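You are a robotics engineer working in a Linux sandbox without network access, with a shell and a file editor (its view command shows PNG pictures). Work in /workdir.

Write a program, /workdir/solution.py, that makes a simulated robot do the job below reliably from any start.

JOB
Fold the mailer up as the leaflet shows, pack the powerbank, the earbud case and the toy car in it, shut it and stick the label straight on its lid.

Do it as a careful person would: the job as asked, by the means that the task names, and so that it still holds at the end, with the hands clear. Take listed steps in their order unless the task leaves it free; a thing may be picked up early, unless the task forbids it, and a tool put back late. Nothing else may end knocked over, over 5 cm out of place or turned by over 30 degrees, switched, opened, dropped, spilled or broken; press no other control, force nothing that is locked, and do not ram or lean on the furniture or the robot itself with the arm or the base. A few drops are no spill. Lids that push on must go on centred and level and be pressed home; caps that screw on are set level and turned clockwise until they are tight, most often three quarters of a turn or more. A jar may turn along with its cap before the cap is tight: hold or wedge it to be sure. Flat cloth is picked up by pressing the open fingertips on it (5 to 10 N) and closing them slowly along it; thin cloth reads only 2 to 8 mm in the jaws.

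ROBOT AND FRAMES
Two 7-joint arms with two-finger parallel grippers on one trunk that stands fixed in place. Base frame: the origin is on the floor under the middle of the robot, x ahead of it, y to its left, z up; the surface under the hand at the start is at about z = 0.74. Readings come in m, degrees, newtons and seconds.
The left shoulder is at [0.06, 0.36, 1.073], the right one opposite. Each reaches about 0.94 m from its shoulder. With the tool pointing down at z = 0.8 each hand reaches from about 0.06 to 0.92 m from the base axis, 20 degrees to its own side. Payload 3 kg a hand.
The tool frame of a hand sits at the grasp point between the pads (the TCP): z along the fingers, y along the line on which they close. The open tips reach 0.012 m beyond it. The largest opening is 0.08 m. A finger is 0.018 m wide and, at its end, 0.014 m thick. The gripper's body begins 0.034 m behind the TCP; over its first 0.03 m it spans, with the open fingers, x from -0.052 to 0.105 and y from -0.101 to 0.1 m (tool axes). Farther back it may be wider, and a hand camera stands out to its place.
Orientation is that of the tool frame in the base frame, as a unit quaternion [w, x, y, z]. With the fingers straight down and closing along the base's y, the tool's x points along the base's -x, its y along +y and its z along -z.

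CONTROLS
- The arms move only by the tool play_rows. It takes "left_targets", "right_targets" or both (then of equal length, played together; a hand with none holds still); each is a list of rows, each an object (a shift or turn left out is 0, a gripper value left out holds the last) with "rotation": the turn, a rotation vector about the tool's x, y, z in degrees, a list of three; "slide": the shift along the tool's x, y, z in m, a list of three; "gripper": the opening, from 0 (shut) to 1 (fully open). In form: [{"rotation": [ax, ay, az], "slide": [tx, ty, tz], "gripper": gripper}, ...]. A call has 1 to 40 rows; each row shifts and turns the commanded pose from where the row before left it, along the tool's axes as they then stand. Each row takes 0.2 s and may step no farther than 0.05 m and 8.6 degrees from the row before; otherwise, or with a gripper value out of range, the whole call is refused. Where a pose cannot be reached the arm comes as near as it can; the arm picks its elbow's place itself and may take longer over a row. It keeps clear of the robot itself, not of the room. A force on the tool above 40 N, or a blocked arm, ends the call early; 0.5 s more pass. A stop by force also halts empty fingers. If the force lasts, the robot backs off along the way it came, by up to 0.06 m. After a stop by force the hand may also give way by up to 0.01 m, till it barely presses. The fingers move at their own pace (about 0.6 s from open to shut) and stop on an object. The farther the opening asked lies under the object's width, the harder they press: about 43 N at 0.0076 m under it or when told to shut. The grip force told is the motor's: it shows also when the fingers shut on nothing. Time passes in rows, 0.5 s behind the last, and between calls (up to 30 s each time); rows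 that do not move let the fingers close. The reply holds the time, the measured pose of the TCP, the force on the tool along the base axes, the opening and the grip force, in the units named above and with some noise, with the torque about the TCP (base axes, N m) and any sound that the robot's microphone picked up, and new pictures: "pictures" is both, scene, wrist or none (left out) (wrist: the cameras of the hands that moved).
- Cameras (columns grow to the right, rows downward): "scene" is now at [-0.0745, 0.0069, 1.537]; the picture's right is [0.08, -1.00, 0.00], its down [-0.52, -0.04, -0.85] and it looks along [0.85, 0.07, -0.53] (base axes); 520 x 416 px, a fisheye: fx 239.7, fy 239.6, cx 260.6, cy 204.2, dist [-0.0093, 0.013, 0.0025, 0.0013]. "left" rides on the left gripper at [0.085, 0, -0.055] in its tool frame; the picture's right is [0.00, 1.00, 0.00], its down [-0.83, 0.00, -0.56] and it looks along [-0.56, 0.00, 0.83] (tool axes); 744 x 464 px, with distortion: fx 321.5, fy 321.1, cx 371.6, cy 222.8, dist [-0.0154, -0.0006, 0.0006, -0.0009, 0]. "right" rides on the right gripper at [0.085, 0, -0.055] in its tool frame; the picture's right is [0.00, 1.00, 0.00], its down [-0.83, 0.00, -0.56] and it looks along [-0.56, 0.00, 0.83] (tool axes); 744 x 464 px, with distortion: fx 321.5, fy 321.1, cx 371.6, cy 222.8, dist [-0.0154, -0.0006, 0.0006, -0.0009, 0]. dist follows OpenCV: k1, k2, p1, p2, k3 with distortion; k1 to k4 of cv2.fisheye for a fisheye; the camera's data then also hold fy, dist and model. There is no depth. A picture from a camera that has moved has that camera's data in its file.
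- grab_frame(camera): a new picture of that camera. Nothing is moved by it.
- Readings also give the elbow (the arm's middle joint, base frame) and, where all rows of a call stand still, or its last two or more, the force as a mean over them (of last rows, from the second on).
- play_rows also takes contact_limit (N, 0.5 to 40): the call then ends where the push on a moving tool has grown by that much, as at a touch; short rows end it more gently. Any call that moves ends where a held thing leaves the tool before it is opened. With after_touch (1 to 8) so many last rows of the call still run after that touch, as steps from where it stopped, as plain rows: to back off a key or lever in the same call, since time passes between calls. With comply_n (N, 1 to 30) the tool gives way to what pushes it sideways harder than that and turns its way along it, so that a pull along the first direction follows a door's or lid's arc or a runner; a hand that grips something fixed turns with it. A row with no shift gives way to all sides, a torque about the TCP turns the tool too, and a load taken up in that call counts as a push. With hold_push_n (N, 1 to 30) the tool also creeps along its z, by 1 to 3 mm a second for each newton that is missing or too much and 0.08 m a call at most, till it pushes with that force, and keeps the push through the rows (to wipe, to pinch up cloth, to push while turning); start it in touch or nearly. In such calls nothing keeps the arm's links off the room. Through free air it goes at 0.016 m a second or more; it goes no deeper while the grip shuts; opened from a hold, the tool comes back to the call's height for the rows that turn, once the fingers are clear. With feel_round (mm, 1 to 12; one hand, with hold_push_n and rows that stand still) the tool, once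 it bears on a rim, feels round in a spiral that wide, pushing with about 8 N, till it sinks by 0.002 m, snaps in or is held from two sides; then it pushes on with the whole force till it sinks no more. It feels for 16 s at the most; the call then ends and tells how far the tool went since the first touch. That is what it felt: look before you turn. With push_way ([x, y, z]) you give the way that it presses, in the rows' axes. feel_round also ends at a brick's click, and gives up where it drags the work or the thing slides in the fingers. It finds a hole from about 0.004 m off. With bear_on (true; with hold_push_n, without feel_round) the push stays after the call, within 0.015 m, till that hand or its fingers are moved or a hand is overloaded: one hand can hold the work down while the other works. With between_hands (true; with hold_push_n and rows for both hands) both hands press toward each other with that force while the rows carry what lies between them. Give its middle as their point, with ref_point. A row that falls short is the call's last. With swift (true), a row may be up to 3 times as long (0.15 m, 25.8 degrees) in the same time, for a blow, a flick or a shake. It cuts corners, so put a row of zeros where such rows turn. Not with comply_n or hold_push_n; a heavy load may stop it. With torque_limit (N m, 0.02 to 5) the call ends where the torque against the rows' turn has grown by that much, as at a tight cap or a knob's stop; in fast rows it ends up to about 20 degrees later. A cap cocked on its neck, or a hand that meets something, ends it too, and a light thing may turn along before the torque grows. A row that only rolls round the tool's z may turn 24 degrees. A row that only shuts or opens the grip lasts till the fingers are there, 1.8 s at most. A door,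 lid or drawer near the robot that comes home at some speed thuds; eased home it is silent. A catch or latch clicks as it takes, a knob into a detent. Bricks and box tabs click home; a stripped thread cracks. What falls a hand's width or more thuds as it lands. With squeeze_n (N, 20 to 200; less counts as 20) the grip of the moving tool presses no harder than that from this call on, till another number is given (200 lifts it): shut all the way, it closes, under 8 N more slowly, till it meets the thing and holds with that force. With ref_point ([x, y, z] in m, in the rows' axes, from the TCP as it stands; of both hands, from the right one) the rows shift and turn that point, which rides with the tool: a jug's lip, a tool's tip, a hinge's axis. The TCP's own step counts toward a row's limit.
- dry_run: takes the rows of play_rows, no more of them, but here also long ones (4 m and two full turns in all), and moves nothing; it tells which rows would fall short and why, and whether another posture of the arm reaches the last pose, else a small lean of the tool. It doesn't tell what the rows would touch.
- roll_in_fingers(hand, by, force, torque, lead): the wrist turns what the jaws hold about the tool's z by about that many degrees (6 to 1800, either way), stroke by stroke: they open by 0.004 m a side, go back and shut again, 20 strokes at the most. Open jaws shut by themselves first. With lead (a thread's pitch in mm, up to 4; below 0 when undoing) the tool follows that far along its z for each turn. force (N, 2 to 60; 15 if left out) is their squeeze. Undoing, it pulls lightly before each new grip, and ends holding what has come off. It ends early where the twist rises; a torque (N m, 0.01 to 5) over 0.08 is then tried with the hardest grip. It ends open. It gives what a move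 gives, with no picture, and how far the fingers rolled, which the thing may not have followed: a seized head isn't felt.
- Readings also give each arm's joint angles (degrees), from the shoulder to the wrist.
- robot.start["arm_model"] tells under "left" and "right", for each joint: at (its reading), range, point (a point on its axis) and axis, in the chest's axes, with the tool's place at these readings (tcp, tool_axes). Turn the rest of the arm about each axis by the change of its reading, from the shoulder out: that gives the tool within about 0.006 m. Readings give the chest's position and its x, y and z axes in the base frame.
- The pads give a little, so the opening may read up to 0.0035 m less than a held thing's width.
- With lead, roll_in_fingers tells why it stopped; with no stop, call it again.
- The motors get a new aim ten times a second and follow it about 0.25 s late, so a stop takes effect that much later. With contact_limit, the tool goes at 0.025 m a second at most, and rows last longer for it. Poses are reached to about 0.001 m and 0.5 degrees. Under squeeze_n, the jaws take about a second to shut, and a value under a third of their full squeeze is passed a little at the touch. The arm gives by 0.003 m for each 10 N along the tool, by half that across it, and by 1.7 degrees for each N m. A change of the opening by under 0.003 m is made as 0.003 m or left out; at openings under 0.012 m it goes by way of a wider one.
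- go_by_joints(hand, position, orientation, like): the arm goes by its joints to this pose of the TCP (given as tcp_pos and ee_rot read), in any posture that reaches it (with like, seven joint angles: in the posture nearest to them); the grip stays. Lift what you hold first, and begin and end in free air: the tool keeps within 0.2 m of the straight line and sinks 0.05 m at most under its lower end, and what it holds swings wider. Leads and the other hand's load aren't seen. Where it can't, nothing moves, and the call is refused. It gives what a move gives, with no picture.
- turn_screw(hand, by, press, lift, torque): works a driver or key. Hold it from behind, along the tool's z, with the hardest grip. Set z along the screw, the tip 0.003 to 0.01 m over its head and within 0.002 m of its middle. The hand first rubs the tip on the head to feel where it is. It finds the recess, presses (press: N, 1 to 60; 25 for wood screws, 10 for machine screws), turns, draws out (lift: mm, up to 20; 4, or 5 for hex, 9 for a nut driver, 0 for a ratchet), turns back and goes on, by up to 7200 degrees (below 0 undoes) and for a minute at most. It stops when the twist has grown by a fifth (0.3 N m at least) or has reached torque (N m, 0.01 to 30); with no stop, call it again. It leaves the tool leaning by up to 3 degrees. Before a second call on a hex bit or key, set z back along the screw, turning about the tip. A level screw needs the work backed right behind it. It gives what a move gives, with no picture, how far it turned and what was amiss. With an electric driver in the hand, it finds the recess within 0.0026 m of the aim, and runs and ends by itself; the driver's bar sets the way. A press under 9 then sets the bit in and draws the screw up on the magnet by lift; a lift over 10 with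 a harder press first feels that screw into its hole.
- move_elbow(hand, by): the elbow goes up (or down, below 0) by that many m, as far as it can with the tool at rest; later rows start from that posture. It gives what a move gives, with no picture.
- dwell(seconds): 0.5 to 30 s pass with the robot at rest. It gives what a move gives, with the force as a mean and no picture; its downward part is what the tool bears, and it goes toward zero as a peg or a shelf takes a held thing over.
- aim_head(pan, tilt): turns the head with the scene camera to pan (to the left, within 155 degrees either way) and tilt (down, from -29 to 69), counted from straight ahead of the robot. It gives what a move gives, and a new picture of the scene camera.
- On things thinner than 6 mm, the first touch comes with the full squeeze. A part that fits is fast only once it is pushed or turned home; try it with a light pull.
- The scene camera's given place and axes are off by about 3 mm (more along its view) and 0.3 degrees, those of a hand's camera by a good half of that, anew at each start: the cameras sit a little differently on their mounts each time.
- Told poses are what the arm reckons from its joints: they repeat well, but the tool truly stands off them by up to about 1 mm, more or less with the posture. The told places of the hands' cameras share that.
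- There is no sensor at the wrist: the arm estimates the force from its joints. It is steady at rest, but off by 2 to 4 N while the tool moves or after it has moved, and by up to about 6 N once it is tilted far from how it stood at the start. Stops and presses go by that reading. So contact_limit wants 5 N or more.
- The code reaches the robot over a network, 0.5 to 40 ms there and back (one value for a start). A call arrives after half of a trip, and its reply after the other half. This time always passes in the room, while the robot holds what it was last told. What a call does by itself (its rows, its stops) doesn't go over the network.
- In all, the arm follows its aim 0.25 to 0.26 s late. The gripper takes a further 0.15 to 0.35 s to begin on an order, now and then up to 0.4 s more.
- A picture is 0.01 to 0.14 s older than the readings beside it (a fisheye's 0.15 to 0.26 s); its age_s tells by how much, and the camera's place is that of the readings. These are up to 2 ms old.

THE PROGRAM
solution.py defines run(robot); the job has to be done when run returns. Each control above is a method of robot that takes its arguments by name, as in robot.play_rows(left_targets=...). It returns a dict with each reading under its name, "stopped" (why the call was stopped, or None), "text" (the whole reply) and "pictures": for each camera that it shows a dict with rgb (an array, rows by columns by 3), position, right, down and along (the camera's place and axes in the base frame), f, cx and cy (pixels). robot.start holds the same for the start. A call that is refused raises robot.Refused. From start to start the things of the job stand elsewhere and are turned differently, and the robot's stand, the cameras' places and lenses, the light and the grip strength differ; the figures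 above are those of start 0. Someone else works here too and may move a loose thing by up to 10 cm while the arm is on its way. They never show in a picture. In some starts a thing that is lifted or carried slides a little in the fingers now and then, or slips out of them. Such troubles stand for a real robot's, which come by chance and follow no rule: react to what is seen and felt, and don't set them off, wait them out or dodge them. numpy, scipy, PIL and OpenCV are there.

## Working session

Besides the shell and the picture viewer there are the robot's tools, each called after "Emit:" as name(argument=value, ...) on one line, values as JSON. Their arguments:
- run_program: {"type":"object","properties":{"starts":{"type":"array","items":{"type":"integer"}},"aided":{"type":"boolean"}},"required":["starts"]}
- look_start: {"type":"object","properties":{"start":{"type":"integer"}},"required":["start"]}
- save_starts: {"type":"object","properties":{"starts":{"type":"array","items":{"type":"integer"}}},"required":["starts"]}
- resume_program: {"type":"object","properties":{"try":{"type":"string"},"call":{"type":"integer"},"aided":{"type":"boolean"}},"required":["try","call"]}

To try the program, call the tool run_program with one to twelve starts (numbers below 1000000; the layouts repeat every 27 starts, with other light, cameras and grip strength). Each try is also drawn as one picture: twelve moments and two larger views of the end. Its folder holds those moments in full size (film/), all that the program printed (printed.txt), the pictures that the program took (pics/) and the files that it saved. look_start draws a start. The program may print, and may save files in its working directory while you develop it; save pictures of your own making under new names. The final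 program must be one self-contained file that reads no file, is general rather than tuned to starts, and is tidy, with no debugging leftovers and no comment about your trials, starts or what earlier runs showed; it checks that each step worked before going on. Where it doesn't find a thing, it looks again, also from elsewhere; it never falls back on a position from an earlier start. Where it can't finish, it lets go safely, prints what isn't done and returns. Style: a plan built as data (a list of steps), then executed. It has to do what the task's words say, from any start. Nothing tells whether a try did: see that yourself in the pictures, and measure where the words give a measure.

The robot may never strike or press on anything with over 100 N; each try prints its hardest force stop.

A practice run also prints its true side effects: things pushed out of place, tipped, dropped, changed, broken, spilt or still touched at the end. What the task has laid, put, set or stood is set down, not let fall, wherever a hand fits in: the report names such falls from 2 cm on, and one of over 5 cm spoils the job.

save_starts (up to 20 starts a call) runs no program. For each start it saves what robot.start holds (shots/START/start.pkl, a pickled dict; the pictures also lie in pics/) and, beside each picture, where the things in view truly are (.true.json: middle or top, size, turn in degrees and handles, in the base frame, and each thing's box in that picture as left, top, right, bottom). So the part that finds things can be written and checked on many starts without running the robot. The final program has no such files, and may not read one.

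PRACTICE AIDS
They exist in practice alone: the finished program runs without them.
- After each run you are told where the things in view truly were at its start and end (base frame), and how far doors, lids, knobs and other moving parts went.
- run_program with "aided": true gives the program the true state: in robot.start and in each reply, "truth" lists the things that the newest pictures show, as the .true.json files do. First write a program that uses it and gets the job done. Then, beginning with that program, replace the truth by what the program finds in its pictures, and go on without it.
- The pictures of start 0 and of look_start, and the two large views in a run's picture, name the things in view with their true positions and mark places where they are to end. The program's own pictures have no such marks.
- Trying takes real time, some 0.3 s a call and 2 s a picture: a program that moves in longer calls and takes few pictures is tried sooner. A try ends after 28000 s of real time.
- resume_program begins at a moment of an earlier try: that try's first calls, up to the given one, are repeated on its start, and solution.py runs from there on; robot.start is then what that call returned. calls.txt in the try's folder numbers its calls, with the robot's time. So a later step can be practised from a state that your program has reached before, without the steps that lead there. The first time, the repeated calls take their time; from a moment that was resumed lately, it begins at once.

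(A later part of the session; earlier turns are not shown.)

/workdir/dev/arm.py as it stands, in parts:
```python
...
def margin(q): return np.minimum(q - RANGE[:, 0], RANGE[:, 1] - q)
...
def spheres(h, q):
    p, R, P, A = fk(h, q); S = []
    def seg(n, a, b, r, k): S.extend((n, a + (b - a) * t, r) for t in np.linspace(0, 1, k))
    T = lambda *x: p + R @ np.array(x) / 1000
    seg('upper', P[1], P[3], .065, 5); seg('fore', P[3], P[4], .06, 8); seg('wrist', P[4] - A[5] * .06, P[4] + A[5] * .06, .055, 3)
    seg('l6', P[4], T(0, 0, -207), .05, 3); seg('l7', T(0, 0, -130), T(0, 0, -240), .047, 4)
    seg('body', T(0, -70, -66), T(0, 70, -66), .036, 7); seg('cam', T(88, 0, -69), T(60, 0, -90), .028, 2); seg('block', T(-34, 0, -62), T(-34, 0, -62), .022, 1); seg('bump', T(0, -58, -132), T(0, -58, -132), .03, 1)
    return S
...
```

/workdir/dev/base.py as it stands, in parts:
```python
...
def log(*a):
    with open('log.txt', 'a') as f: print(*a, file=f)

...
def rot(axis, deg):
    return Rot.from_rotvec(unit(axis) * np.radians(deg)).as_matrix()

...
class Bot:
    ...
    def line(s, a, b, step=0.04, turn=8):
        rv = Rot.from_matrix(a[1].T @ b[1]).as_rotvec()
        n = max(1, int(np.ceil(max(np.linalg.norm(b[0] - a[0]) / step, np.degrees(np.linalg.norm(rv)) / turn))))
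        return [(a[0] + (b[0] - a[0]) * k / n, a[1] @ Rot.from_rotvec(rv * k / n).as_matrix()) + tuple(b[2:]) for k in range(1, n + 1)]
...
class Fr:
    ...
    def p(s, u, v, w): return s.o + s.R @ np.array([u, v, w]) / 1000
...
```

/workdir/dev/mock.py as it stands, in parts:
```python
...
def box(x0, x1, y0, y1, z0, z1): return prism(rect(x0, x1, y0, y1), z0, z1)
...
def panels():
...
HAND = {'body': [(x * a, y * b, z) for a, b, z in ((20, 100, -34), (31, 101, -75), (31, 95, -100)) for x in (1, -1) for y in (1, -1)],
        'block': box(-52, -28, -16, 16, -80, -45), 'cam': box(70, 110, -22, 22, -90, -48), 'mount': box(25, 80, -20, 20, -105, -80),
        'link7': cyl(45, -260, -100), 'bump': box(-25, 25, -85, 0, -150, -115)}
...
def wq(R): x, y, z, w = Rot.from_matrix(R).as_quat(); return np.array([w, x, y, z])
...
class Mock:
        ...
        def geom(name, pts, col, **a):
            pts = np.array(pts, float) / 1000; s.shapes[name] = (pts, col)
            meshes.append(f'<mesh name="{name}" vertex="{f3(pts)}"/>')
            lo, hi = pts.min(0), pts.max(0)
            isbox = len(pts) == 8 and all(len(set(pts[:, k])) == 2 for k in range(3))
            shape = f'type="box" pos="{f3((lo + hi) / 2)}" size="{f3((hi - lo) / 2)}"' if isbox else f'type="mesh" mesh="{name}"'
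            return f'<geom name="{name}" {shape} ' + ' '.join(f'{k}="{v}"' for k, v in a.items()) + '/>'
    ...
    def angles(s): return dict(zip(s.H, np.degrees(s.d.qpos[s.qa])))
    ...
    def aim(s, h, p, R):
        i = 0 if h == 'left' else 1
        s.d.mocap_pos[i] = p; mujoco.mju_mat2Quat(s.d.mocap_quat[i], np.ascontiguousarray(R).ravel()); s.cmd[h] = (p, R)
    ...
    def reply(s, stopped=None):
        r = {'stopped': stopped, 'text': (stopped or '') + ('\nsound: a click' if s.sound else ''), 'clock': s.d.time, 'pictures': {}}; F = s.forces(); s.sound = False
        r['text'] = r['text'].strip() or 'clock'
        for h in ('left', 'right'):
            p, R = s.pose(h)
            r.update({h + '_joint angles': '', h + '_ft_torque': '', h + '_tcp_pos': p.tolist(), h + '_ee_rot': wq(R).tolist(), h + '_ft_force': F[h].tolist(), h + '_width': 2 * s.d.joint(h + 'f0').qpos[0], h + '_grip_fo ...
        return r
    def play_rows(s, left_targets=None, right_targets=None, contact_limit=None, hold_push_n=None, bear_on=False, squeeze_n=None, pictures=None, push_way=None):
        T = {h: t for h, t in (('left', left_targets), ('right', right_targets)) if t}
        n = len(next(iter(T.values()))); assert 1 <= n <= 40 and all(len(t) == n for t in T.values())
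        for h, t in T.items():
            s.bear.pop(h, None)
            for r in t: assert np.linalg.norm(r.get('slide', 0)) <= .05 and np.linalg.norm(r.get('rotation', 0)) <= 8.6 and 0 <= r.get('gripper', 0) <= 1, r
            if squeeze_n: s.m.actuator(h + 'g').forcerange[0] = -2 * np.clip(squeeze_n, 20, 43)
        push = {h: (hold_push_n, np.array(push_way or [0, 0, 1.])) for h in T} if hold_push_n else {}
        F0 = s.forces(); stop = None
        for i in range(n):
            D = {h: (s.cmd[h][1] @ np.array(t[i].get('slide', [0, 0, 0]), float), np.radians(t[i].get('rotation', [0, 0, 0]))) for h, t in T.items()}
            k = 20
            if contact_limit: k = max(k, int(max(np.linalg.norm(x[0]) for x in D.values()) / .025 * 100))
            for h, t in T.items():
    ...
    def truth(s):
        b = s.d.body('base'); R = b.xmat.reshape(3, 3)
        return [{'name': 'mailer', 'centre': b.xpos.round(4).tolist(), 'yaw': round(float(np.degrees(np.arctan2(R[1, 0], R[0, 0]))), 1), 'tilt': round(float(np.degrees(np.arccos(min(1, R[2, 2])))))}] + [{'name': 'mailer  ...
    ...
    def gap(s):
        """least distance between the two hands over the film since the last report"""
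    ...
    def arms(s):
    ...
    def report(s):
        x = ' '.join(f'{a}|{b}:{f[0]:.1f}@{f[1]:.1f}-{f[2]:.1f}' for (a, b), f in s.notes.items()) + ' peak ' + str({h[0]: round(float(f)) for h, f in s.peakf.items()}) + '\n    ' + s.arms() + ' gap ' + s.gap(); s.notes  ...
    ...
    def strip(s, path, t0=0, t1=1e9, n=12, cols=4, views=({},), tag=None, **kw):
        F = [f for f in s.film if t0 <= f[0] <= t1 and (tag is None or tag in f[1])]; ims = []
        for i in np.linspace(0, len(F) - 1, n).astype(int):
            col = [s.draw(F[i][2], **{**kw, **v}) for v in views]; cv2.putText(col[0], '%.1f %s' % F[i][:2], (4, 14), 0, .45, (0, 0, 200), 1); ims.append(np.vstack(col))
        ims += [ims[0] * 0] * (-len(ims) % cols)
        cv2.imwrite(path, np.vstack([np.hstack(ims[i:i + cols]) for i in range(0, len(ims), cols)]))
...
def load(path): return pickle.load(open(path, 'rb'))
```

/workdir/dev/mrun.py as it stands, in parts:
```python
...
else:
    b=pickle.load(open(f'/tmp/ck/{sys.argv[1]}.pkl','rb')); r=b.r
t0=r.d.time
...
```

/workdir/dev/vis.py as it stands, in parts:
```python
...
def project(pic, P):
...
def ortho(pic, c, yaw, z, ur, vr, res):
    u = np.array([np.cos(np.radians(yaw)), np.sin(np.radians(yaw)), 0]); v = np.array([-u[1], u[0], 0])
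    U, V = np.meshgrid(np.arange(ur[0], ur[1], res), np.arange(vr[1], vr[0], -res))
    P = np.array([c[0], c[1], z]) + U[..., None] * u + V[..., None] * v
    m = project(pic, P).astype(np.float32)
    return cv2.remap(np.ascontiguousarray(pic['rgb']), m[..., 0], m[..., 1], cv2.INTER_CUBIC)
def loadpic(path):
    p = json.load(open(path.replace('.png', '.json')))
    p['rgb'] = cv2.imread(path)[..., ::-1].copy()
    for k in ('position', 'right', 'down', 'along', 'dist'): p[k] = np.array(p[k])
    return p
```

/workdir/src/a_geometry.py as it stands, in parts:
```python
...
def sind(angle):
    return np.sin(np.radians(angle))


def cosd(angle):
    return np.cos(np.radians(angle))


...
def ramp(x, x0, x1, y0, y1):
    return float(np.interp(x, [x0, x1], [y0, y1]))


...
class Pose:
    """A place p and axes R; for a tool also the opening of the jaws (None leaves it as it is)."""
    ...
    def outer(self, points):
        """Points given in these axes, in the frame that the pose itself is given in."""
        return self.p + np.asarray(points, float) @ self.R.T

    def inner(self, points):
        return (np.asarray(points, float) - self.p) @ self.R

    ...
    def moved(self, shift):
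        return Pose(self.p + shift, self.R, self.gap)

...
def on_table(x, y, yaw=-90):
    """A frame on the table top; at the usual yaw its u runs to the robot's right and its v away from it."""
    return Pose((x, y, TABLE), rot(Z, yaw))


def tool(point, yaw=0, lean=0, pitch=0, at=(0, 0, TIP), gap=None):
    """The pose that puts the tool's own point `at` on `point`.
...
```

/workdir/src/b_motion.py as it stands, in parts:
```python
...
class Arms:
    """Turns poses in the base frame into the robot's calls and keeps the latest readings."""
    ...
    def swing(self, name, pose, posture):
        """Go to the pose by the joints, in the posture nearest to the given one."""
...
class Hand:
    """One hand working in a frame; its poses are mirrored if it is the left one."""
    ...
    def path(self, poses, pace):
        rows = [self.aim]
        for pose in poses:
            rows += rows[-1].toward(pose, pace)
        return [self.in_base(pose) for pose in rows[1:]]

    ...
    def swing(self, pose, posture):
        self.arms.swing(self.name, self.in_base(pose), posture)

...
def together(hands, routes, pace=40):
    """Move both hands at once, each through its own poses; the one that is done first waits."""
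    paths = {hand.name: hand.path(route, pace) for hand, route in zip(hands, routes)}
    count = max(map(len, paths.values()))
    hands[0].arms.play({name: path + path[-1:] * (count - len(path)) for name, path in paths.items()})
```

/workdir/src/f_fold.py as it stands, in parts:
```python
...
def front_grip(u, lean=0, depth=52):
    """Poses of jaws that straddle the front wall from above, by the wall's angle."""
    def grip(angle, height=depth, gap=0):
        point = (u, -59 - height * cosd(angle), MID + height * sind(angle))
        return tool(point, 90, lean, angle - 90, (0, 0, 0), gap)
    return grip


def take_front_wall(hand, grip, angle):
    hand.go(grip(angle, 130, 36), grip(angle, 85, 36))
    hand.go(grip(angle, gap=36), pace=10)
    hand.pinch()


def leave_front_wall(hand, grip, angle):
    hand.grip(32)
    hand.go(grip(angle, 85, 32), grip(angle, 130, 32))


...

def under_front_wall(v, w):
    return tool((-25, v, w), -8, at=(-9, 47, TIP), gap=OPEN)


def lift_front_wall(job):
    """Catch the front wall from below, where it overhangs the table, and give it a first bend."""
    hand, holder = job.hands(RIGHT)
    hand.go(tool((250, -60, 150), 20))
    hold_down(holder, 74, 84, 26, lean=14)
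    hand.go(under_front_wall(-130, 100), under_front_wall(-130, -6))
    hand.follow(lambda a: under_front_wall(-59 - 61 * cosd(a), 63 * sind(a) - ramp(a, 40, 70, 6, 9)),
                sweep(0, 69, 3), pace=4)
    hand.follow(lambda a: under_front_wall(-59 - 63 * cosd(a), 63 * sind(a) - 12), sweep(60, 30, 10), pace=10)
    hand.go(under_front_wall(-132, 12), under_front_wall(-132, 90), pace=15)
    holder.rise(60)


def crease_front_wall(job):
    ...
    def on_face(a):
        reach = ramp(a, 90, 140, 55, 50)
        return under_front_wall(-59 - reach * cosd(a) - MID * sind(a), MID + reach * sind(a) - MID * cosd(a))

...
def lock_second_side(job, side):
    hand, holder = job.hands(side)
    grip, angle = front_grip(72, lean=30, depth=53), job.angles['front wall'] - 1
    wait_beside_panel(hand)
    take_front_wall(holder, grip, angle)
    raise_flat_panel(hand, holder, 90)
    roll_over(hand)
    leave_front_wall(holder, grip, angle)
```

```bash
cd /workdir && cat > src/e_job.py <<'E'
# ------------------------------------------------------------------------------- the state of the job

UPRIGHT_POSTURE = (0, -15, 0, 130, 0, 65, 0)


class Job:
    """What is known of the table and the mailer, and the means to look again."""

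    def __init__(self, robot):
        self.arms, self.eyes = Arms(robot), Eyes(robot)
        self.room = self.box = self.label = None
        self.angles = dict.fromkeys(CREASES, 0.0)
        self.things = {}

    def hand(self, side, frame=None):
        return Hand(self.arms, side, frame or self.box)

    def hands(self, side, frame=None):
        """The hand of this side and the other one."""
        return self.hand(side, frame), self.hand(-side, frame)

    @property
    def lid_tilt(self):
        return self.angles['back wall'] + self.angles['lid'] - 90

    def raise_hands(self):
        """Bring both hands high up, out of the head camera's view of the table."""
        hands = self.hands(RIGHT, on_table(480, 0))
        together(hands, [[Pose((*hand.aim.p[:2], max(hand.aim.p[2], 280)), hand.aim.R),
                          tool((360, 0, 420), gap=OPEN)] for hand in hands])
        for hand in hands:
            self.untwist(hand)

    def is_twisted(self, hand):
        joints = self.arms.reply[hand.name + '_joint angles']
        return max(abs(joints[0]), abs(joints[2])) > 85 or abs(joints[4]) > 120

    def untwist(self, hand):
        if self.is_twisted(hand):
            hand.swing(hand.aim, UPRIGHT_POSTURE)

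    def step_back(self, tall):
        """Bring the hands to both sides of the mailer, from where their cameras see it."""
        hands = self.hands(RIGHT, on_table(*self.box.p[:2]))
        view = tool((215, -25, 250), 80, 10, gap=OPEN) if tall else tool((215, -25, 190), 80, 18, gap=OPEN)
        routes = []
        for hand in hands:
            u, v, w = hand.aim.p
            route = [Pose((u, v, max(w, 150)), hand.aim.R), Pose((max(u, 215), v, max(w, 150)), hand.aim.R)]
            if self.is_twisted(hand):
                hand.go(*route, tool((300, 0, 340), 30))
                self.untwist(hand)
                route = []
            routes.append(route + [view])
        together(hands, routes)

    def look(self, expected=None):
        """Measure where the mailer lies and how its creases stand; `expected` holds those that have moved."""
        guess = {**self.angles, **(expected or {})}
        self.step_back(tall=guess['back wall'] > 75 and guess['lid'] < 30)
        self.measure(guess, list(expected or ()))

    def measure(self, guess, moved):
        pass


E
cat > dev/m2.py <<'E'
"""python3 dev/m2.py from|- "step;step" [k=v ...]   (mock run of src/*.py with truth)"""
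import sys,time,os,glob,pickle; sys.path.insert(0,'dev')
import mock, mujoco, arm
src=''.join(open(f).read() for f in sorted(glob.glob('src/*.py')))
exec(compile(src,'solution','exec'))
if 'Eyes' not in globals():
    class Eyes:
        def __init__(s,r): pass
    CREASES=[p[0] for p in mock.panels()[1:]]
ab=lambda n:''.join(w[0] for w in n.split()).upper()
def measure(self,*a):
    T=self.arms.robot.truth(); t=T[0]
    self.box=on_table(*np.array(t['centre'][:2])*1000+ERR[:2],t['yaw']+ERR[2]); self.angles={x['name'][7:]:x['now'] for x in T[1:]}
    print('    >',' '.join('%s=%.0f'%(ab(n),a) for n,a in self.angles.items() if abs(a)>1),np.array(t['centre'][:2])*1000,t['yaw'],t['tilt'])
Job.measure=measure; Job.is_twisted=lambda s,h:False
def foot(r,t0,F):
    d=mujoco.MjData(r.m); P=[]; Q={h:arm.HOME[h].copy() for h in r.bid}; ext=0
    for t,tag,q in r.film:
        if t<t0: continue
        d.qpos[:]=q; mujoco.mj_kinematics(r.m,d)
        for n,(pts,col) in r.shapes.items():
            if n[:2] in('L.','R.'):
                b=r.m.geom(n).bodyid[0]; P.append(F.inner((d.xpos[b]+pts@d.xmat[b].reshape(3,3).T)*1000))
    P=np.vstack(P); FOOT.setdefault(r.tag,[]).append(P)
FOOT={}
kw={a.split('=')[0]:eval(a.split('=',1)[1]) for a in sys.argv[3:]}
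view=kw.pop('view',{}); ERR=kw.pop('err',(0,0,0)); ck=kw.pop('ck','')
os.makedirs('/tmp/ck',exist_ok=True)
if sys.argv[1]=='-':
    r=mock.Mock(**kw); job=Job(r); job.measure(); job.look()
else:
    job=pickle.load(open(f'/tmp/ck/{sys.argv[1]}.pkl','rb')); r=job.arms.robot; job.measure()
t0=r.d.time
for n in sys.argv[2].split(';'):
    name,*args=n.split(','); print('==',n,'%.0f'%r.d.time); r.tag=n.replace(',','')[:24]; t=time.time(); t1=r.d.time; F=job.box
    try: eval(f'{name}(job,{",".join(args)})'); job.measure if 0 else 0; job.look()
    except Trouble as e: print('TROUBLE',e); break
    finally: print('   ',r.report(),'%.0fs'%(time.time()-t))
    foot(r,t1,F); pickle.dump(job,open(f'/tmp/ck/{ck}{r.tag}.pkl','wb'))
pickle.dump(FOOT,open(f'/tmp/ck/{ck}foot.pkl','wb'))
r.strip('v/a.png',**{'t0':t0+3,'n':16,'scale':750,'size':(400,300),**view})
E
timeout 570 python3 dev/m2.py - "lift_front_wall;crease_front_wall;start_back_crease;crease_back_wall;crease_ears,1;crease_ears,-1;crease_side_wall,1;lock_first_side,1;lock_second_side,-1;crease_flap;crease_wing,1;crease_wing,-1;tuck_wings;shut_lid" "pose=(0.45,0.05,-90)" "edge=0.09" 2>&1 | cut -c1-420
```

```text
    >  [450.  50.] -90.0 0
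    >  [450.  50.] -90.0 0
== lift_front_wall 3
    > FW=29 [450.7  49.8] -89.8 0
    L.tip|base:8.1@9.2-23.5 L.tip|lid:7.3@9.2-23.5 R.tip|front wall:10.6@14.1-21.4 peak {'l': 26, 'r': 11}
    {'lim': (2, 'rJ4=172@26.2'), 'arm': (0.025, 'wrist-l7@19.0'), 'err': (0, 'r@9.8')} gap 0 L.body-R.body@14.2 3s
== crease_front_wall 29
    > FW=69 [451.3  49.8] -89.8 0
    L.tip|lid:7.6@35.4-50.8 L.tip|tuck flap:11.7@35.4-50.8 R.tip|front wall:11.9@40.5-49.1 peak {'l': 28, 'r': 13}
    {'lim': (4, 'rJ4=170@53.4'), 'arm': (0.047, 'wrist-l6@47.0'), 'err': (0, 'r@56.2')} gap 99 L.body-R.body@47.4 2s
== start_back_crease 56
    > FW=69 BW=18 [454.5  49.5] -89.8 18
    L.tip|back wall:7.7@60.2-79.5 L.tip|left lid wing:1.8@60.2-77.5 L.tip|lid:3.6@60.3-77.5 R.tip|front wall:7.8@65.2-83.8 peak {'l': 19, 'r': 5}
    {'lim': (11, 'rJ4=163@62.4'), 'arm': (0.049, 'wrist-block@71.2'), 'err': (0, 'r@88.0')} gap 93 L.link7-R.block@72.4 2s
== crease_back_wall 88
    > FW=65 BW=62 [443.7  49.1] -87.9 0
    R.tip|base:2.3@98.7-112.1 L.fing|tuck flap:3.7@102.9-131.2 L.tip|tuck flap:3.6@108.2-130.2 R.tip|right inner wall:4.4@118.4-136.7 L.tip|lid:1.3@123.7-124.6 peak {'l': 5, 'r': 24}
    {'lim': (13, 'lJ4=161@127.8'), 'arm': (0.085, 'cam-l7@108.6'), 'err': (0, 'r@99.8')} gap 0 L.body-R.link7@109.0 5s
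== crease_ears,1 141
    > FW=60 RFE=92 BW=56 RBE=88 [445.4  50.4] -87.4 0
    L.tip|left inner wall:5.6@144.7-177.8 R.tip|right back ear:1.8@149.9-158.8 R.fing|right front ear:1.8@165.2-168.5 R.tip|right front ear:3.1@168.5-174.7 peak {'l': 23, 'r': 5}
    {'lim': (12, 'lJ4=162@180.2'), 'arm': (0.033, 'wrist-wrist@157.0'), 'err': (0, 'r@181.8')} gap 100 L.body-R.body@154.6 6s
== crease_ears,-1 182
    > FW=59 RFE=90 LFE=93 BW=55 RBE=86 LBE=89 [447.3  49.2] -87.9 0
    R.tip|right inner wall:5.7@185.4-218.5 L.fing|left back ear:0.5@190.4-190.5 L.tip|left back ear:2.2@190.6-199.6 L.fing|left front ear:1.8@206.0-209.4 L.tip|left front ear:3.1@209.4-215.4 peak {'l': 5, 'r': 22}
    {'lim': (6, 'lJ4=168@220.4'), 'arm': (0.039, 'wrist-wrist@198.0'), 'err': (0, 'r@222.8')} gap 100 L.body-R.body@195.2 6s
== crease_side_wall,1 223
    > FW=61 RFE=88 LFE=91 BW=56 RBE=86 LBE=87 ROW=38 [446.8  49.5] -87.9 0
    L.tip|front wall:7.8@232.2-255.9 R.fing|right inner wall:1.8@237.5-240.0 R.tip|right inner wall:2.0@240.1-252.5 peak {'l': 4, 'r': 5}
    {'lim': (0, 'lJ4=174@262.0'), 'arm': (0.076, 'body-body@248.4'), 'err': (50, 'l@262.4')} gap 62 L.body-R.body@248.4 5s
== lock_first_side,1 264
    > FW=69 RFE=87 LFE=90 BW=57 RBE=82 LBE=82 ROW=39 RWT=21 RIW=67 [428.9  53. ] -87.0 0
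    R.tip|front wall:6.6@273.2-285.7 L.tip|left back ear:3.1@279.3-294.7 L.tip|left front ear:9.0@285.8-322.8 R.tip|right inner wall:65.6@298.8-328.9 L.body|left lid wing:1.6@302.5-311.2 R.tip|right outer wall:64.9@311.5-328.8 R.fing|right outer wall:5.6@313.1-314.2 R.fing|right wall top:2.6@313.2-313.8 R.body|right wall top:14.9@319.9-322.8 L.block|left wall top:0.6@323.3-323.3 L.block|left inner wall:1.4@323.4-324.
    {'lim': (9, 'lJ4=165@328.4'), 'arm': (0.09, 'body-block@278.0'), 'err': (0, 'r@331.6')} gap 0 L.tip0-R.body@281.6 11s
== lock_second_side,-1 332
    > FW=67 RFE=86 LFE=86 BW=62 RBE=81 LBE=84 ROW=38 RWT=19 RIW=64 LOW=46 LWT=21 LIW=68 [428.2  52.5] -86.8 0
    R.body|right inner wall:0.1@340.3-340.4 R.tip|front wall:15.7@340.9-376.1 L.fing|left inner wall:1.7@344.5-347.1 L.tip|left inner wall:38.2@347.2-375.0 L.tip|left outer wall:39.0@362.4-373.5 L.fing|left outer wall:7.4@364.5-365.6 L.fing|left wall top:3.8@364.5-365.4 L.body|left wall top:15.5@370.4-374.4 peak {'l': 43, 'r': 31}
    {'lim': (0, 'rJ6=-33@379.6'), 'arm': (0.046, 'body-body@362.4'), 'err': (34, 'r@381.2')} gap 0 L.body-R.body@364.8 7s
== crease_flap 382
TROUBLE the right jaws closed to 0.0 mm
    R.tip|tuck flap:0.2@388.0-388.3 peak {'l': 0, 'r': 3}
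    {'lim': (0, 'rJ2=-99@386.8'), 'arm': (0.292, 'block-body@388.0'), 'err': (205, 'r@385.2')} gap 1000  1s
```

```bash
cd /workdir && sed -i "s|self.box=on_table(\*np.array(t\['centre'\]\[:2\])\*1000+ERR\[:2\],t\['yaw'\]+ERR\[2\]);|self.box=on_table(*np.array(t['centre'][:2])*1000+ERR[:2],t['yaw']+ERR[2])*Pose((0,-59*(1-cosd(t['tilt'])),0));|" dev/m2.py && timeout 570 python3 dev/m2.py crease_side_wall1 "lock_first_side,1" "view=dict(t0=296,t1=326,az=0,el=12,scale=1000)" 2>&1 | cut -c1-620
```

```text
    > FW=61 RFE=88 LFE=91 BW=56 RBE=86 LBE=87 ROW=38 [446.8  49.5] -87.9 0
== lock_first_side,1 264
    > FW=69 RFE=87 LFE=90 BW=57 RBE=82 LBE=82 ROW=39 RWT=21 RIW=67 [428.9  53. ] -87.0 0
    R.tip|front wall:6.6@273.2-285.7 L.tip|left back ear:3.1@279.3-294.7 L.tip|left front ear:9.0@285.8-322.8 R.tip|right inner wall:65.6@298.8-328.9 L.body|left lid wing:1.6@302.5-311.2 R.tip|right outer wall:64.9@311.5-328.8 R.fing|right outer wall:5.6@313.1-314.2 R.fing|right wall top:2.6@313.2-313.8 R.body|right wall top:14.9@319.9-322.8 L.block|left wall top:0.6@323.3-323.3 L.block|left inner wall:1.4@323.4-324.5 peak {'l': 13, 'r': 49}
    {'lim': (9, 'lJ4=165@328.4'), 'arm': (0.09, 'body-block@278.0'), 'err': (0, 'r@331.6')} gap 0 L.tip0-R.body@281.6 11s
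```

View /workdir/v/a.png

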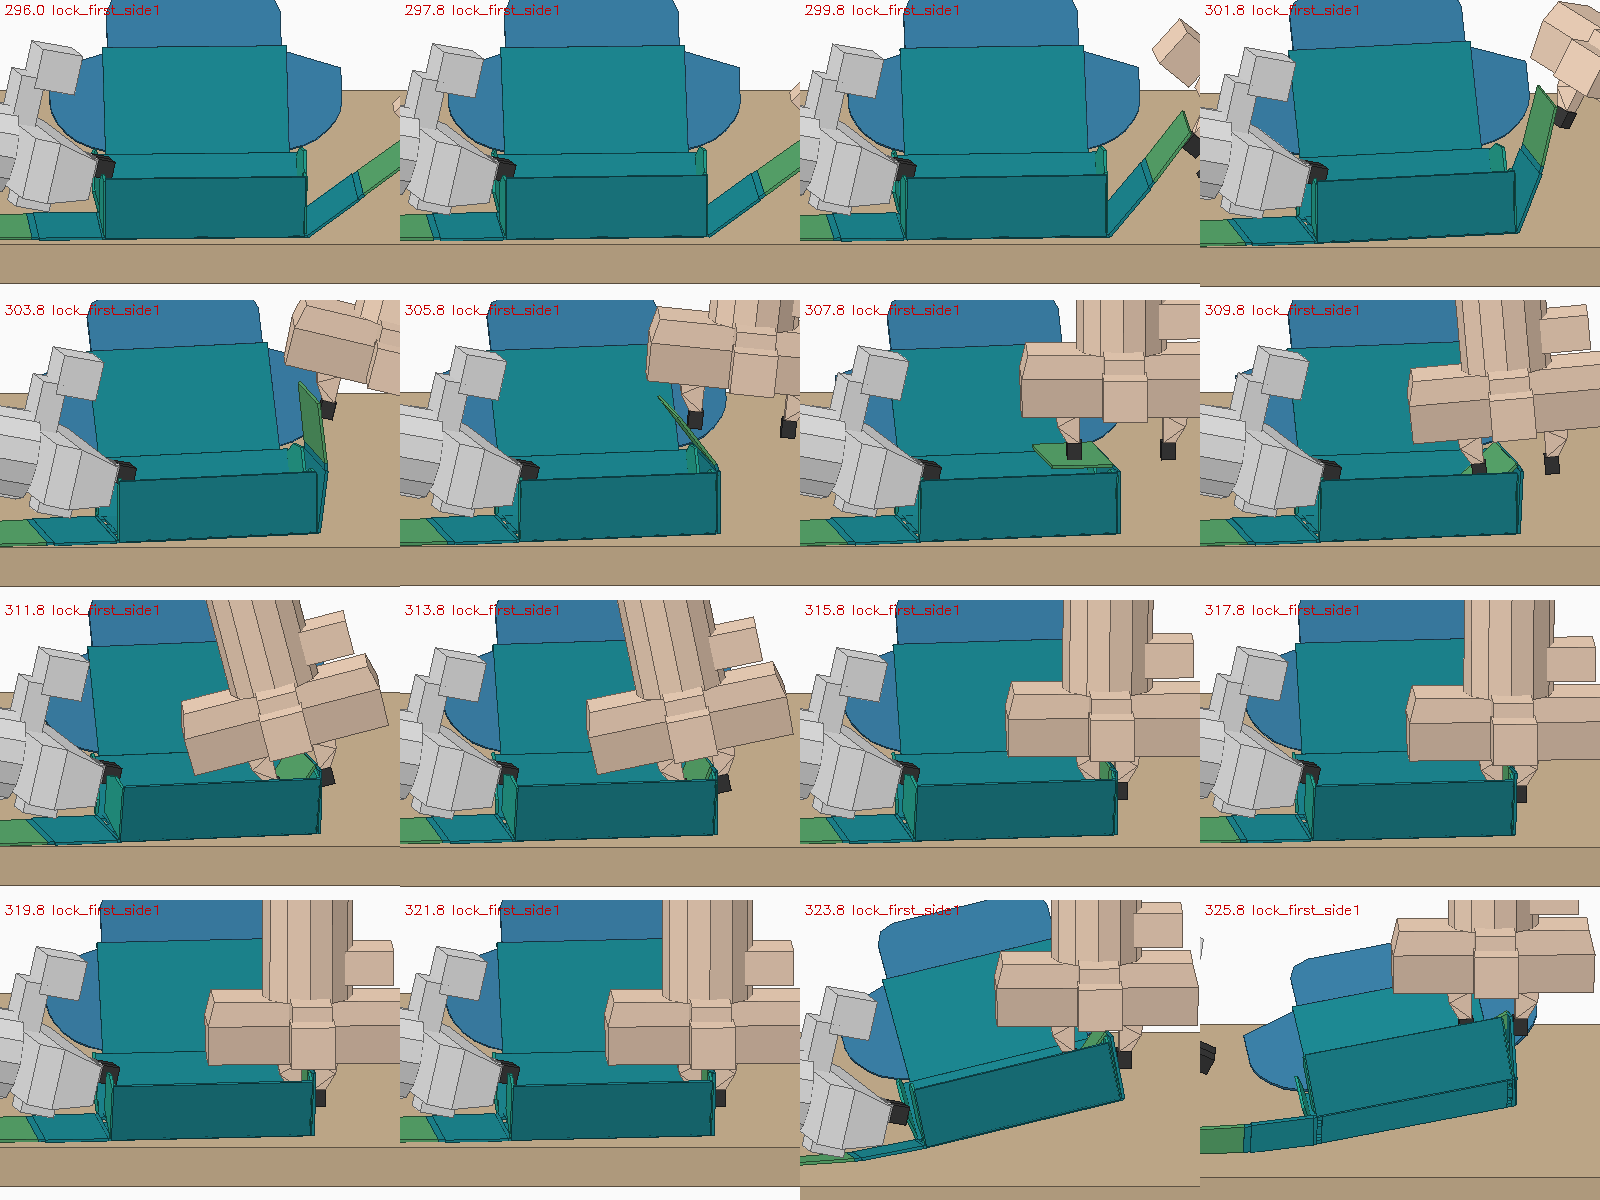

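```bash
cd /workdir && cat > dev/kin.py <<'E'
"""kinematic stand-in: records commanded poses"""
import sys,glob; sys.path.insert(0,'dev')
import mock, arm
exec(compile(''.join(open(f).read() for f in sorted(glob.glob('src/*.py'))),'solution','exec'))
if 'Eyes' not in globals():
    class Eyes:
        def __init__(s,r): pass
    CREASES=[p[0] for p in mock.panels()[1:]]
class Fake:
    class Refused(Exception): pass
    def __init__(s):
        s.P={'left':on_table(500,360)*tool((0,0,300),gap=80),'right':on_table(500,-360)*tool((0,0,300),gap=80)}; s.rec=[]; s.start=s.reply()
    def reply(s):
        r={'stopped':None,'text':'click'}
        for h,p in s.P.items(): r.update({h+'_tcp_pos':p.p/1000,h+'_ee_rot':mock.wq(p.R),h+'_width':.0055,h+'_joint angles':[0]*7})
        return r
    def play_rows(s,left_targets=None,right_targets=None,**k):
        T={h:t for h,t in (('left',left_targets),('right',right_targets)) if t}
        for i in range(len(next(iter(T.values())))):
            for h,t in T.items():
                assert np.linalg.norm(t[i]['slide'])<=.05 and np.linalg.norm(t[i]['rotation'])<=8.6
                s.P[h]=s.P[h]*Pose(np.array(t[i]['slide'])*1000,rot(t[i]['rotation'],1),t[i].get('gripper',s.P[h].gap/80)*80)
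            s.rec.append(dict(s.P))
        s.rec+= [dict(s.P)]*2
        return s.reply()
def points(p):
    P=[np.array(v,float) for k,v in mock.HAND.items()]+[(np.array(v)+[0,p.gap/2,0])*[1,k,1] for v in (mock.TIP,mock.FING) for k in (1,-1)]
    return [p.outer(x) for x in P]
def kin(rec,Q):
    out={'lim':(999,''),'arm':(9,''),'err':(0,'')}
    for i,r in enumerate(rec[::2]):
        C={}
        for h,p in r.items():
            Q[h],e=arm.ik(h,p.p/1000,p.R,Q[h]); mg=arm.margin(Q[h])
            out['lim']=min(out['lim'],(round(mg.min()),f'{h[0]}J{mg.argmin()+1}={Q[h][mg.argmin()]:.0f}@{2*i}')); out['err']=max(out['err'],(round(e*1000),f'{h[0]}@{2*i}')); C[h]=arm.spheres(h,Q[h])
        g,nm=arm.gap(C['left'],C['right']); out['arm']=min(out['arm'],(round(float(g),3),f'{nm}@{2*i}'))
    return out
STEPS=[('lift_front_wall',{}),('crease_front_wall',{}),('start_back_crease',{'front wall':71}),('crease_back_wall',{'back wall':16}),('crease_ears,1',{'back wall':66}),('crease_ears,-1',{'back wall':56}),
 ('crease_side_wall,1',{'front wall':63}),('lock_first_side,1',{}),('lock_second_side,-1',{'front wall':87,'back wall':87}),('crease_flap',{'back wall':91}),('crease_wing,1',{}),('crease_wing,-1',{}),('tuck_wings',{}),('shut_lid',{'lid':40})]
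def go(x,y,steps=STEPS):
    r=Fake(); job=Job(r); job.box=on_table(x,y); job.measure=lambda *a:None
    for n,ang in steps:
        job.angles.update(ang); job.look(); r.rec=[]; name,*args=n.split(',')
        eval(f'{name}(job,{",".join(args)})'); job.look(); yield n,r.rec,job
if __name__=='__main__':
    im=np.full((2,500,900,3),255,np.uint8)
    from scipy.spatial import ConvexHull
    for n,rec,job in go(450,50):
        print(n,len(rec)*.2)
        for k,hmax in enumerate((32,85)):
            m=np.zeros((500,900),np.uint8)
            for r in rec:
                for p in r.values():
                    for P in points(p):
                        P=job.box.inner(P); lo=P[P[:,2]<hmax]; hi=P[P[:,2]>=hmax]
                        if not len(lo): continue
                        cut=[a+(b-a)*(hmax-a[2])/(b[2]-a[2]) for a in lo for b in hi]
                        A=np.vstack([lo]+cut); cv2.fillConvexPoly(m,cv2.convexHull(np.c_[A[:,0]+450,300-A[:,1]].astype(np.int32)),1)
            col=np.random.randint(0,200,3).tolist()
            for c in cv2.findContours(m,0,1)[0]:
                cv2.drawContours(im[k],[c],0,col); q=c[np.abs(c[:,0,0]-450).argmax(),0]; cv2.putText(im[k],n[-14:],(int(min(q[0],780)),int(q[1])),0,.4,col)
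    for k in (0,1):
        for u in range(-400,401,100): cv2.line(im[k],(u+450,0),(u+450,500),(220,220,220))
        for v in range(-200,301,100): cv2.line(im[k],(0,300-v),(900,300-v),(220,220,220))
    cv2.imwrite('v/a.png',np.vstack(im))
    for x,y in ((450,0),(450,150),(540,0),(370,150)):
        print('##',x,y)
        for n,rec,job in go(x,y,STEPS if x>400 else STEPS[:4]):
            Q={h:arm.ik(h,rec[0][h].p/1000,rec[0][h].R,arm.HOME[h],100)[0] for h in arm.HOME}; print(n.ljust(20),*kin(rec,Q).values())
E
python3 dev/kin.py
```

```text
lift_front_wall 24.8
crease_front_wall 26.200000000000003
start_back_crease 30.200000000000003
crease_back_wall 51.800000000000004
crease_ears,1 39.400000000000006
crease_ears,-1 39.400000000000006
crease_side_wall,1 39.2
lock_first_side,1 60.2
lock_second_side,-1 42.0
crease_flap 20.8
crease_wing,1 26.8
crease_wing,-1 26.8
tuck_wings 23.6
shut_lid 38.400000000000006
## 450 0
lift_front_wall      (0, 'rJ4=174@110') (0.02, 'wrist-l7@76') (25, 'r@110')
crease_front_wall    (0, 'rJ4=174@116') (0.044, 'wrist-l7@86') (11, 'r@116')
start_back_crease    (0, 'rJ3=164@48') (0.047, 'wrist-wrist@130') (73, 'r@48')
crease_back_wall     (15, 'lJ4=159@256') (0.087, 'cam-l7@100') (0, 'r@98')
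crease_ears,1        (11, 'rJ4=163@184') (0.033, 'wrist-wrist@76') (0, 'r@98')
crease_ears,-1       (11, 'lJ4=163@184') (0.034, 'wrist-wrist@76') (0, 'r@98')
crease_side_wall,1   (0, 'lJ3=164@56') (0.075, 'body-body@120') (20, 'l@186')
lock_first_side,1    (0, 'rJ3=164@52') (0.074, 'cam-wrist@230') (1, 'r@54')
lock_second_side,-1  (9, 'rJ4=165@198') (0.029, 'l7-wrist@152') (0, 'r@98')
crease_flap          (19, 'lJ4=155@0') (0.284, 'block-cam@38') (0, 'r@98')
crease_wing,1        (10, 'lJ4=164@10') (0.128, 'body-body@80') (0, 'r@98')
crease_wing,-1       (10, 'rJ4=164@10') (0.128, 'body-body@80') (0, 'r@98')
tuck_wings           (17, 'lJ4=157@90') (0.191, 'body-body@42') (0, 'r@98')
shut_lid             (13, 'rJ4=161@178') (0.05, 'cam-block@48') (0, 'r@98')
## 450 150
lift_front_wall      (15, 'lJ4=159@0') (0.018, 'fore-l7@76') (0, 'r@98')
crease_front_wall    (15, 'lJ4=159@0') (0.022, 'fore-l7@86') (0, 'r@98')
start_back_crease    (15, 'lJ4=159@148') (0.02, 'wrist-block@70') (0, 'r@98')
crease_back_wall     (8, 'lJ4=166@194') (0.087, 'cam-l7@100') (0, 'r@98')
crease_ears,1        (15, 'lJ4=159@0') (0.044, 'wrist-wrist@76') (0, 'r@98')
crease_ears,-1       (0, 'lJ4=174@102') (0.083, 'wrist-wrist@76') (7, 'l@102')
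crease_side_wall,1   (0, 'lJ3=164@58') (0.031, 'wrist-cam@104') (70, 'l@186')
lock_first_side,1    (13, 'lJ4=161@10') (0.09, 'body-block@66') (0, 'r@98')
lock_second_side,-1  (12, 'lJ4=162@92') (0.037, 'wrist-wrist@132') (0, 'r@98')
crease_flap          (17, 'lJ4=157@0') (0.284, 'block-cam@38') (0, 'r@98')
crease_wing,1        (3, 'lJ4=171@112') (0.128, 'body-body@80') (0, 'r@98')
crease_wing,-1       (17, 'lJ4=157@0') (0.128, 'body-body@80') (0, 'r@98')
tuck_wings           (18, 'lJ4=156@116') (0.191, 'body-body@42') (0, 'r@98')
shut_lid             (15, 'lJ4=159@190') (0.05, 'cam-block@48') (0, 'r@98')
## 540 0
lift_front_wall      (12, 'rJ4=162@110') (0.021, 'wrist-l7@76') (0, 'r@98')
crease_front_wall    (13, 'rJ4=161@116') (0.045, 'wrist-l7@86') (0, 'r@98')
start_back_crease    (21, 'rJ4=153@28') (0.046, 'wrist-block@70') (0, 'r@98')
crease_back_wall     (30, 'lJ4=144@194') (0.087, 'cam-l7@100') (0, 'r@98')
crease_ears,1        (24, 'rJ4=150@102') (0.056, 'wrist-wrist@76') (0, 'r@98')
crease_ears,-1       (24, 'lJ4=150@102') (0.057, 'wrist-wrist@76') (0, 'r@98')
crease_side_wall,1   (13, 'lJ4=161@188') (0.075, 'body-body@120') (0, 'r@98')
lock_first_side,1    (21, 'rJ4=153@30') (0.09, 'body-block@66') (0, 'r@98')
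lock_second_side,-1  (24, 'rJ4=150@198') (0.027, 'wrist-wrist@150') (0, 'r@98')
crease_flap          (35, 'lJ4=139@0') (0.284, 'block-cam@38') (0, 'r@98')
crease_wing,1        (25, 'lJ4=149@10') (0.128, 'body-body@80') (0, 'r@98')
crease_wing,-1       (25, 'rJ4=149@10') (0.128, 'body-body@80') (0, 'r@98')
tuck_wings           (32, 'lJ4=142@90') (0.191, 'body-body@42') (0, 'r@98')
shut_lid             (28, 'rJ4=146@178') (0.05, 'cam-block@48') (0, 'r@98')
## 370 150
lift_front_wall      (1, 'lJ4=173@0') (0.016, 'fore-l7@76') (0, 'r@98')
crease_front_wall    (1, 'lJ4=173@0') (0.025, 'fore-l7@86') (0, 'r@98')
start_back_crease    (1, 'lJ4=173@148') (0.019, 'wrist-block@70') (0, 'r@98')
crease_back_wall     (0, 'lJ4=174@188') (0.087, 'cam-l7@100') (64, 'l@196')
```

View /workdir/v/a.png

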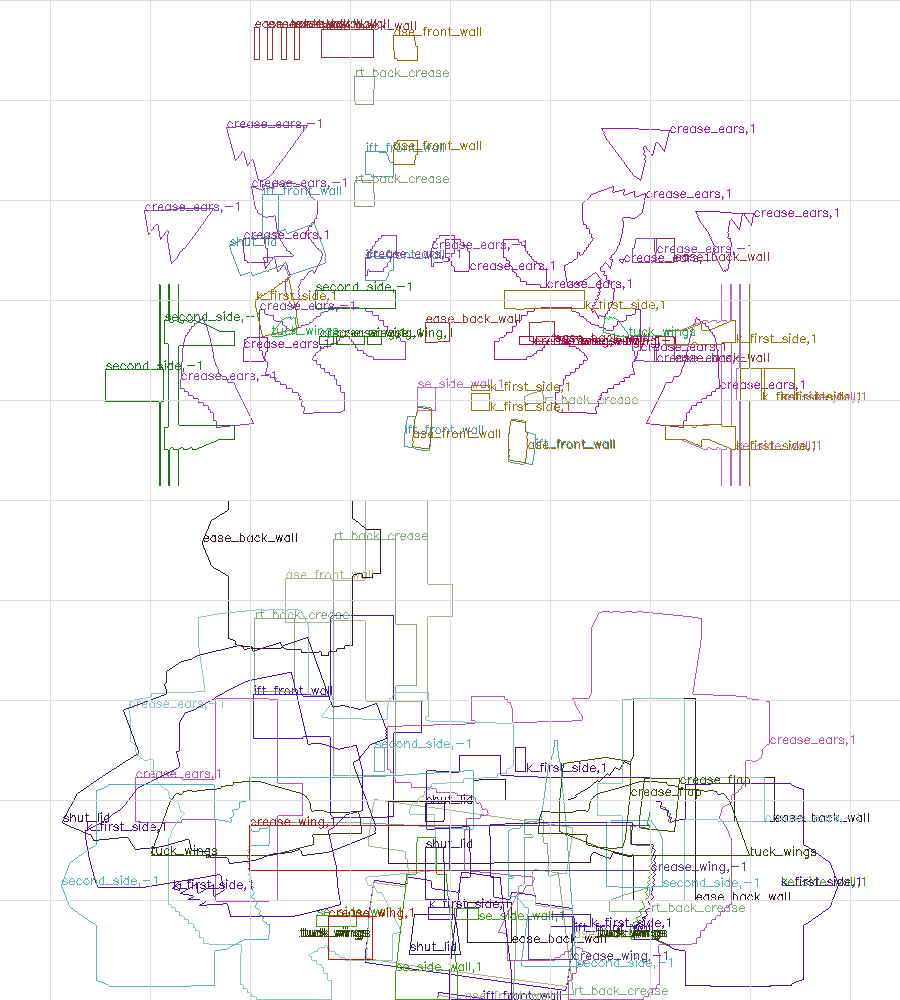

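```bash
cd /workdir && python3 - <<'E'
import re
p='src/f_fold.py'; s=open(p).read()
s=s.replace("hand.go(grip(angle, 130, 36), grip(angle, 85, 36))","hand.go(grip(angle, 85, 36).moved(50 * Z), grip(angle, 85, 36))")
s=s.replace("hand.go(grip(angle, 85, 32), grip(angle, 130, 32))","hand.go(grip(angle, 85, 32), grip(angle, 85, 32).moved(40 * Z))")
s=s.replace("""def under_front_wall(v, w):
    return tool((-25, v, w), -8, at=(-9, 47, TIP), gap=OPEN)
""","""def under_front_wall(v, w, lean=7):
    return tool((-25, v, w), -8, lean, at=(-9, 47, TIP), gap=OPEN)
""")
s=s.replace("return under_front_wall(-59 - reach * cosd(a) - MID * sind(a), MID + reach * sind(a) - MID * cosd(a))","v, w = -59 - reach * cosd(a) - MID * sind(a), MID + reach * sind(a) - MID * cosd(a)\n        return under_front_wall(v, w, ramp(a, 110, 140, 7, 4))")
s=s.replace("    hand.go(tool((250, -60, 150), 20))\n","")
s=s.replace("front_grip(72, lean=30, depth=53)","front_grip(72, lean=36, depth=53)")
open(p,'w').write(s)
p='src/e_job.py'; s=open(p).read()
s=s.replace("on_table(*self.box.p[:2]))","on_table(max(self.box.p[0], 460), self.box.p[1]))")
s=s.replace("Pose((max(u, 215), v, max(w, 150)), hand.aim.R)]","Pose((max(u, 200), 0, max(w, 150)), hand.aim.R)]")
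open(p,'w').write(s)
E
cat > /tmp/k.py <<'E'
import sys; sys.path.insert(0,'dev')
from kin import *
for (x,y),a,b in (((365,0),0,2),((365,50),0,2),((550,0),0,2),((390,110),2,4),((390,0),2,4),((450,0),2,4),((540,0),2,4),((480,170),4,99),((490,20),4,99)):
    print('##',x,y)
    for i,(n,rec,job) in enumerate(go(x,y,STEPS[:b])):
        if i<a: continue
        Q={h:arm.ik(h,rec[0][h].p/1000,rec[0][h].R,arm.HOME[h],100)[0] for h in arm.HOME}; print(n.ljust(20),len(rec),*kin(rec,Q).values())
E
python3 /tmp/k.py
```

```text
## 365 0
lift_front_wall      121 (6, 'rJ4=168@32') (0.036, 'wrist-l7@70') (0, 'r@98')
crease_front_wall    127 (6, 'rJ4=168@34') (0.05, 'wrist-l7@80') (0, 'r@98')
## 365 50
lift_front_wall      121 (12, 'rJ4=162@32') (0.038, 'fore-body@70') (0, 'r@98')
crease_front_wall    127 (12, 'rJ4=162@32') (0.05, 'wrist-l7@80') (0, 'r@98')
## 550 0
lift_front_wall      120 (26, 'rJ4=148@34') (0.034, 'wrist-body@70') (0, 'r@98')
crease_front_wall    127 (26, 'rJ4=148@36') (0.05, 'wrist-l7@82') (0, 'r@98')
## 390 110
start_back_crease    149 (0, 'lJ1=164@144') (0.032, 'wrist-block@68') (0, 'r@98')
crease_back_wall     259 (0, 'lJ4=174@192') (0.087, 'cam-l7@100') (9, 'l@196')
## 390 0
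start_back_crease    149 (0, 'rJ3=164@48') (0.057, 'wrist-block@68') (47, 'r@48')
crease_back_wall     259 (8, 'lJ4=166@194') (0.087, 'cam-l7@100') (0, 'r@98')
## 450 0
start_back_crease    150 (0, 'rJ3=164@46') (0.047, 'wrist-wrist@128') (29, 'r@46')
crease_back_wall     260 (16, 'lJ4=158@194') (0.087, 'cam-l7@100') (0, 'r@98')
## 540 0
start_back_crease    151 (22, 'rJ4=152@28') (0.046, 'wrist-block@70') (0, 'r@98')
crease_back_wall     260 (30, 'lJ4=144@194') (0.087, 'cam-l7@100') (0, 'r@98')
## 480 170
crease_ears,1        197 (12, 'rJ6=-21@110') (0.049, 'wrist-wrist@76') (0, 'r@98')
crease_ears,-1       197 (4, 'lJ4=170@102') (0.091, 'wrist-wrist@76') (0, 'r@98')
crease_side_wall,1   195 (0, 'lJ6=-33@156') (0.075, 'body-body@120') (17, 'l@34')
lock_first_side,1    300 (19, 'lJ4=155@10') (0.09, 'body-block@66') (0, 'r@98')
lock_second_side,-1  209 (18, 'lJ4=156@92') (0.044, 'body-body@146') (0, 'r@98')
crease_flap          104 (23, 'lJ4=151@0') (0.284, 'block-cam@38') (0, 'r@98')
crease_wing,1        134 (8, 'lJ4=166@112') (0.128, 'body-body@80') (0, 'r@98')
crease_wing,-1       134 (23, 'lJ4=151@0') (0.128, 'body-body@80') (0, 'r@98')
tuck_wings           118 (23, 'lJ4=151@116') (0.191, 'body-body@42') (0, 'r@98')
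shut_lid             193 (21, 'lJ4=153@190') (0.05, 'cam-block@48') (0, 'r@98')
## 490 20
crease_ears,1        197 (21, 'lJ4=153@188') (0.042, 'wrist-wrist@76') (0, 'r@98')
crease_ears,-1       197 (17, 'lJ4=157@102') (0.049, 'wrist-wrist@76') (0, 'r@98')
crease_side_wall,1   195 (15, 'lJ4=159@188') (0.075, 'body-body@120') (0, 'r@98')
lock_first_side,1    300 (17, 'rJ4=157@30') (0.09, 'body-block@66') (0, 'r@98')
lock_second_side,-1  209 (18, 'lJ4=156@22') (0.044, 'body-body@146') (0, 'r@98')
crease_flap          104 (25, 'lJ4=149@0') (0.284, 'block-cam@38') (0, 'r@98')
crease_wing,1        134 (16, 'lJ4=158@10') (0.128, 'body-body@80') (0, 'r@98')
crease_wing,-1       134 (18, 'rJ4=156@10') (0.128, 'body-body@80') (0, 'r@98')
tuck_wings           118 (24, 'lJ4=150@90') (0.191, 'body-body@42') (0, 'r@98')
shut_lid             193 (22, 'lJ4=152@190') (0.05, 'cam-block@48') (0, 'r@98')
```

```bash
cd /workdir && cat > /tmp/c.py <<'E'
import sys; sys.path.insert(0,'dev')
from vis import *
L=pickle.load(open('dev/lay.pkl','rb'))
np.set_printoptions(precision=2,suppress=True,linewidth=220)
S={}
for s in range(27):
  for cam in ('scene','left','right'):
    p=loadpic(f'shots/{s}/pics/000_{cam}.png'); l=L[s]
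    def col(x,y,z,r=.006):
        q=project(p,[x,y,z])
        if not(10<q[0]<p['rgb'].shape[1]-10 and 10<q[1]<(300 if cam!='scene' else 400)): return np.full(3,np.nan)
        return np.median(ortho(p,[x,y],0,z,(-r,r),(-r,r),.002).reshape(-1,3),0)+8.
    f=lambda c: np.array([np.log(c[0]/c[1]),np.log(c[2]/c[1]),np.log(c.mean())])
    y=0.3 if cam!='right' else -.3
    T=np.nanmedian([col(x,y+dy,.74,.01) for x in np.arange(l['edge']+.03,.75,.04) for dy in (-.1,0,.1,.2)],0)
    k='s' if cam=='scene' else 'w'
    S.setdefault(k+'table',[]).append(f(T))
    for n,z in (('blank',.743),('bank',.76),('case',.76),('car',.757),('label',.815)):
        S.setdefault(k+n,[]).append(f(col(*l[n][:2],z))-f(T))
for n,v in S.items(): print(n.ljust(8),*np.nanpercentile(v,[0,10,50,90,100],axis=0).T)
E
python3 /tmp/c.py 2>/dev/null; RUN=038 ./sheet left 9 150 600 40 360 1 3
```

```text
stable   [0.13 0.14 0.16 0.22 0.25] [-0.41 -0.34 -0.28 -0.22 -0.18] [4.76 4.91 5.05 5.2  5.27]
sblank   [-1.43 -1.4  -1.18 -1.05 -1.03] [0.2  0.24 0.29 0.31 0.33] [-0.61 -0.48 -0.41 -0.35 -0.33]
sbank    [-0.19 -0.17 -0.15 -0.13 -0.13] [0.17 0.23 0.26 0.3  0.32] [0.16 0.25 0.3  0.38 0.45]
scase    [0.2  0.25 0.28 0.31 0.34] [0.28 0.34 0.39 0.42 0.44] [-0.12 -0.07  0.08  0.16  0.17]
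scar     [0.55 0.92 1.21 1.42 1.58] [-0.53 -0.39 -0.12  0.07  0.21] [-0.94 -0.89 -0.63 -0.44 -0.21]
slabel   [-0.2  -0.17 -0.15 -0.13 -0.11] [0.15 0.2  0.26 0.28 0.32] [-0.04  0.13  0.3   0.42  0.57]
wtable   [-1.04 -0.77  0.14  0.2   0.29] [-0.38 -0.33 -0.25 -0.09  0.06] [4.52 4.62 5.05 5.17 5.25]
wblank   [-1.25 -1.16 -1.09 -0.15 -0.09] [0.01 0.06 0.26 0.31 0.32] [-0.51 -0.43 -0.35  0.    0.03]
wbank    [-0.17 -0.15 -0.15  0.73  1.03] [-0.    0.05  0.25  0.28  0.29] [0.23 0.25 0.33 0.65 0.86]
wcase    [0.23 0.25 0.27 0.52 1.29] [0.1  0.25 0.36 0.4  0.41] [-0.11 -0.06  0.08  0.37  0.49]
wcar     [0.59 1.16 1.32 1.62 2.58] [-0.39 -0.32 -0.19  0.13  0.25] [-0.77 -0.72 -0.62 -0.24 -0.22]
wlabel   [-0.15 -0.15  0.01  0.87  1.06] [-0.01  0.02  0.1   0.25  0.27] [0.23 0.31 0.5  0.77 0.8 ]
```

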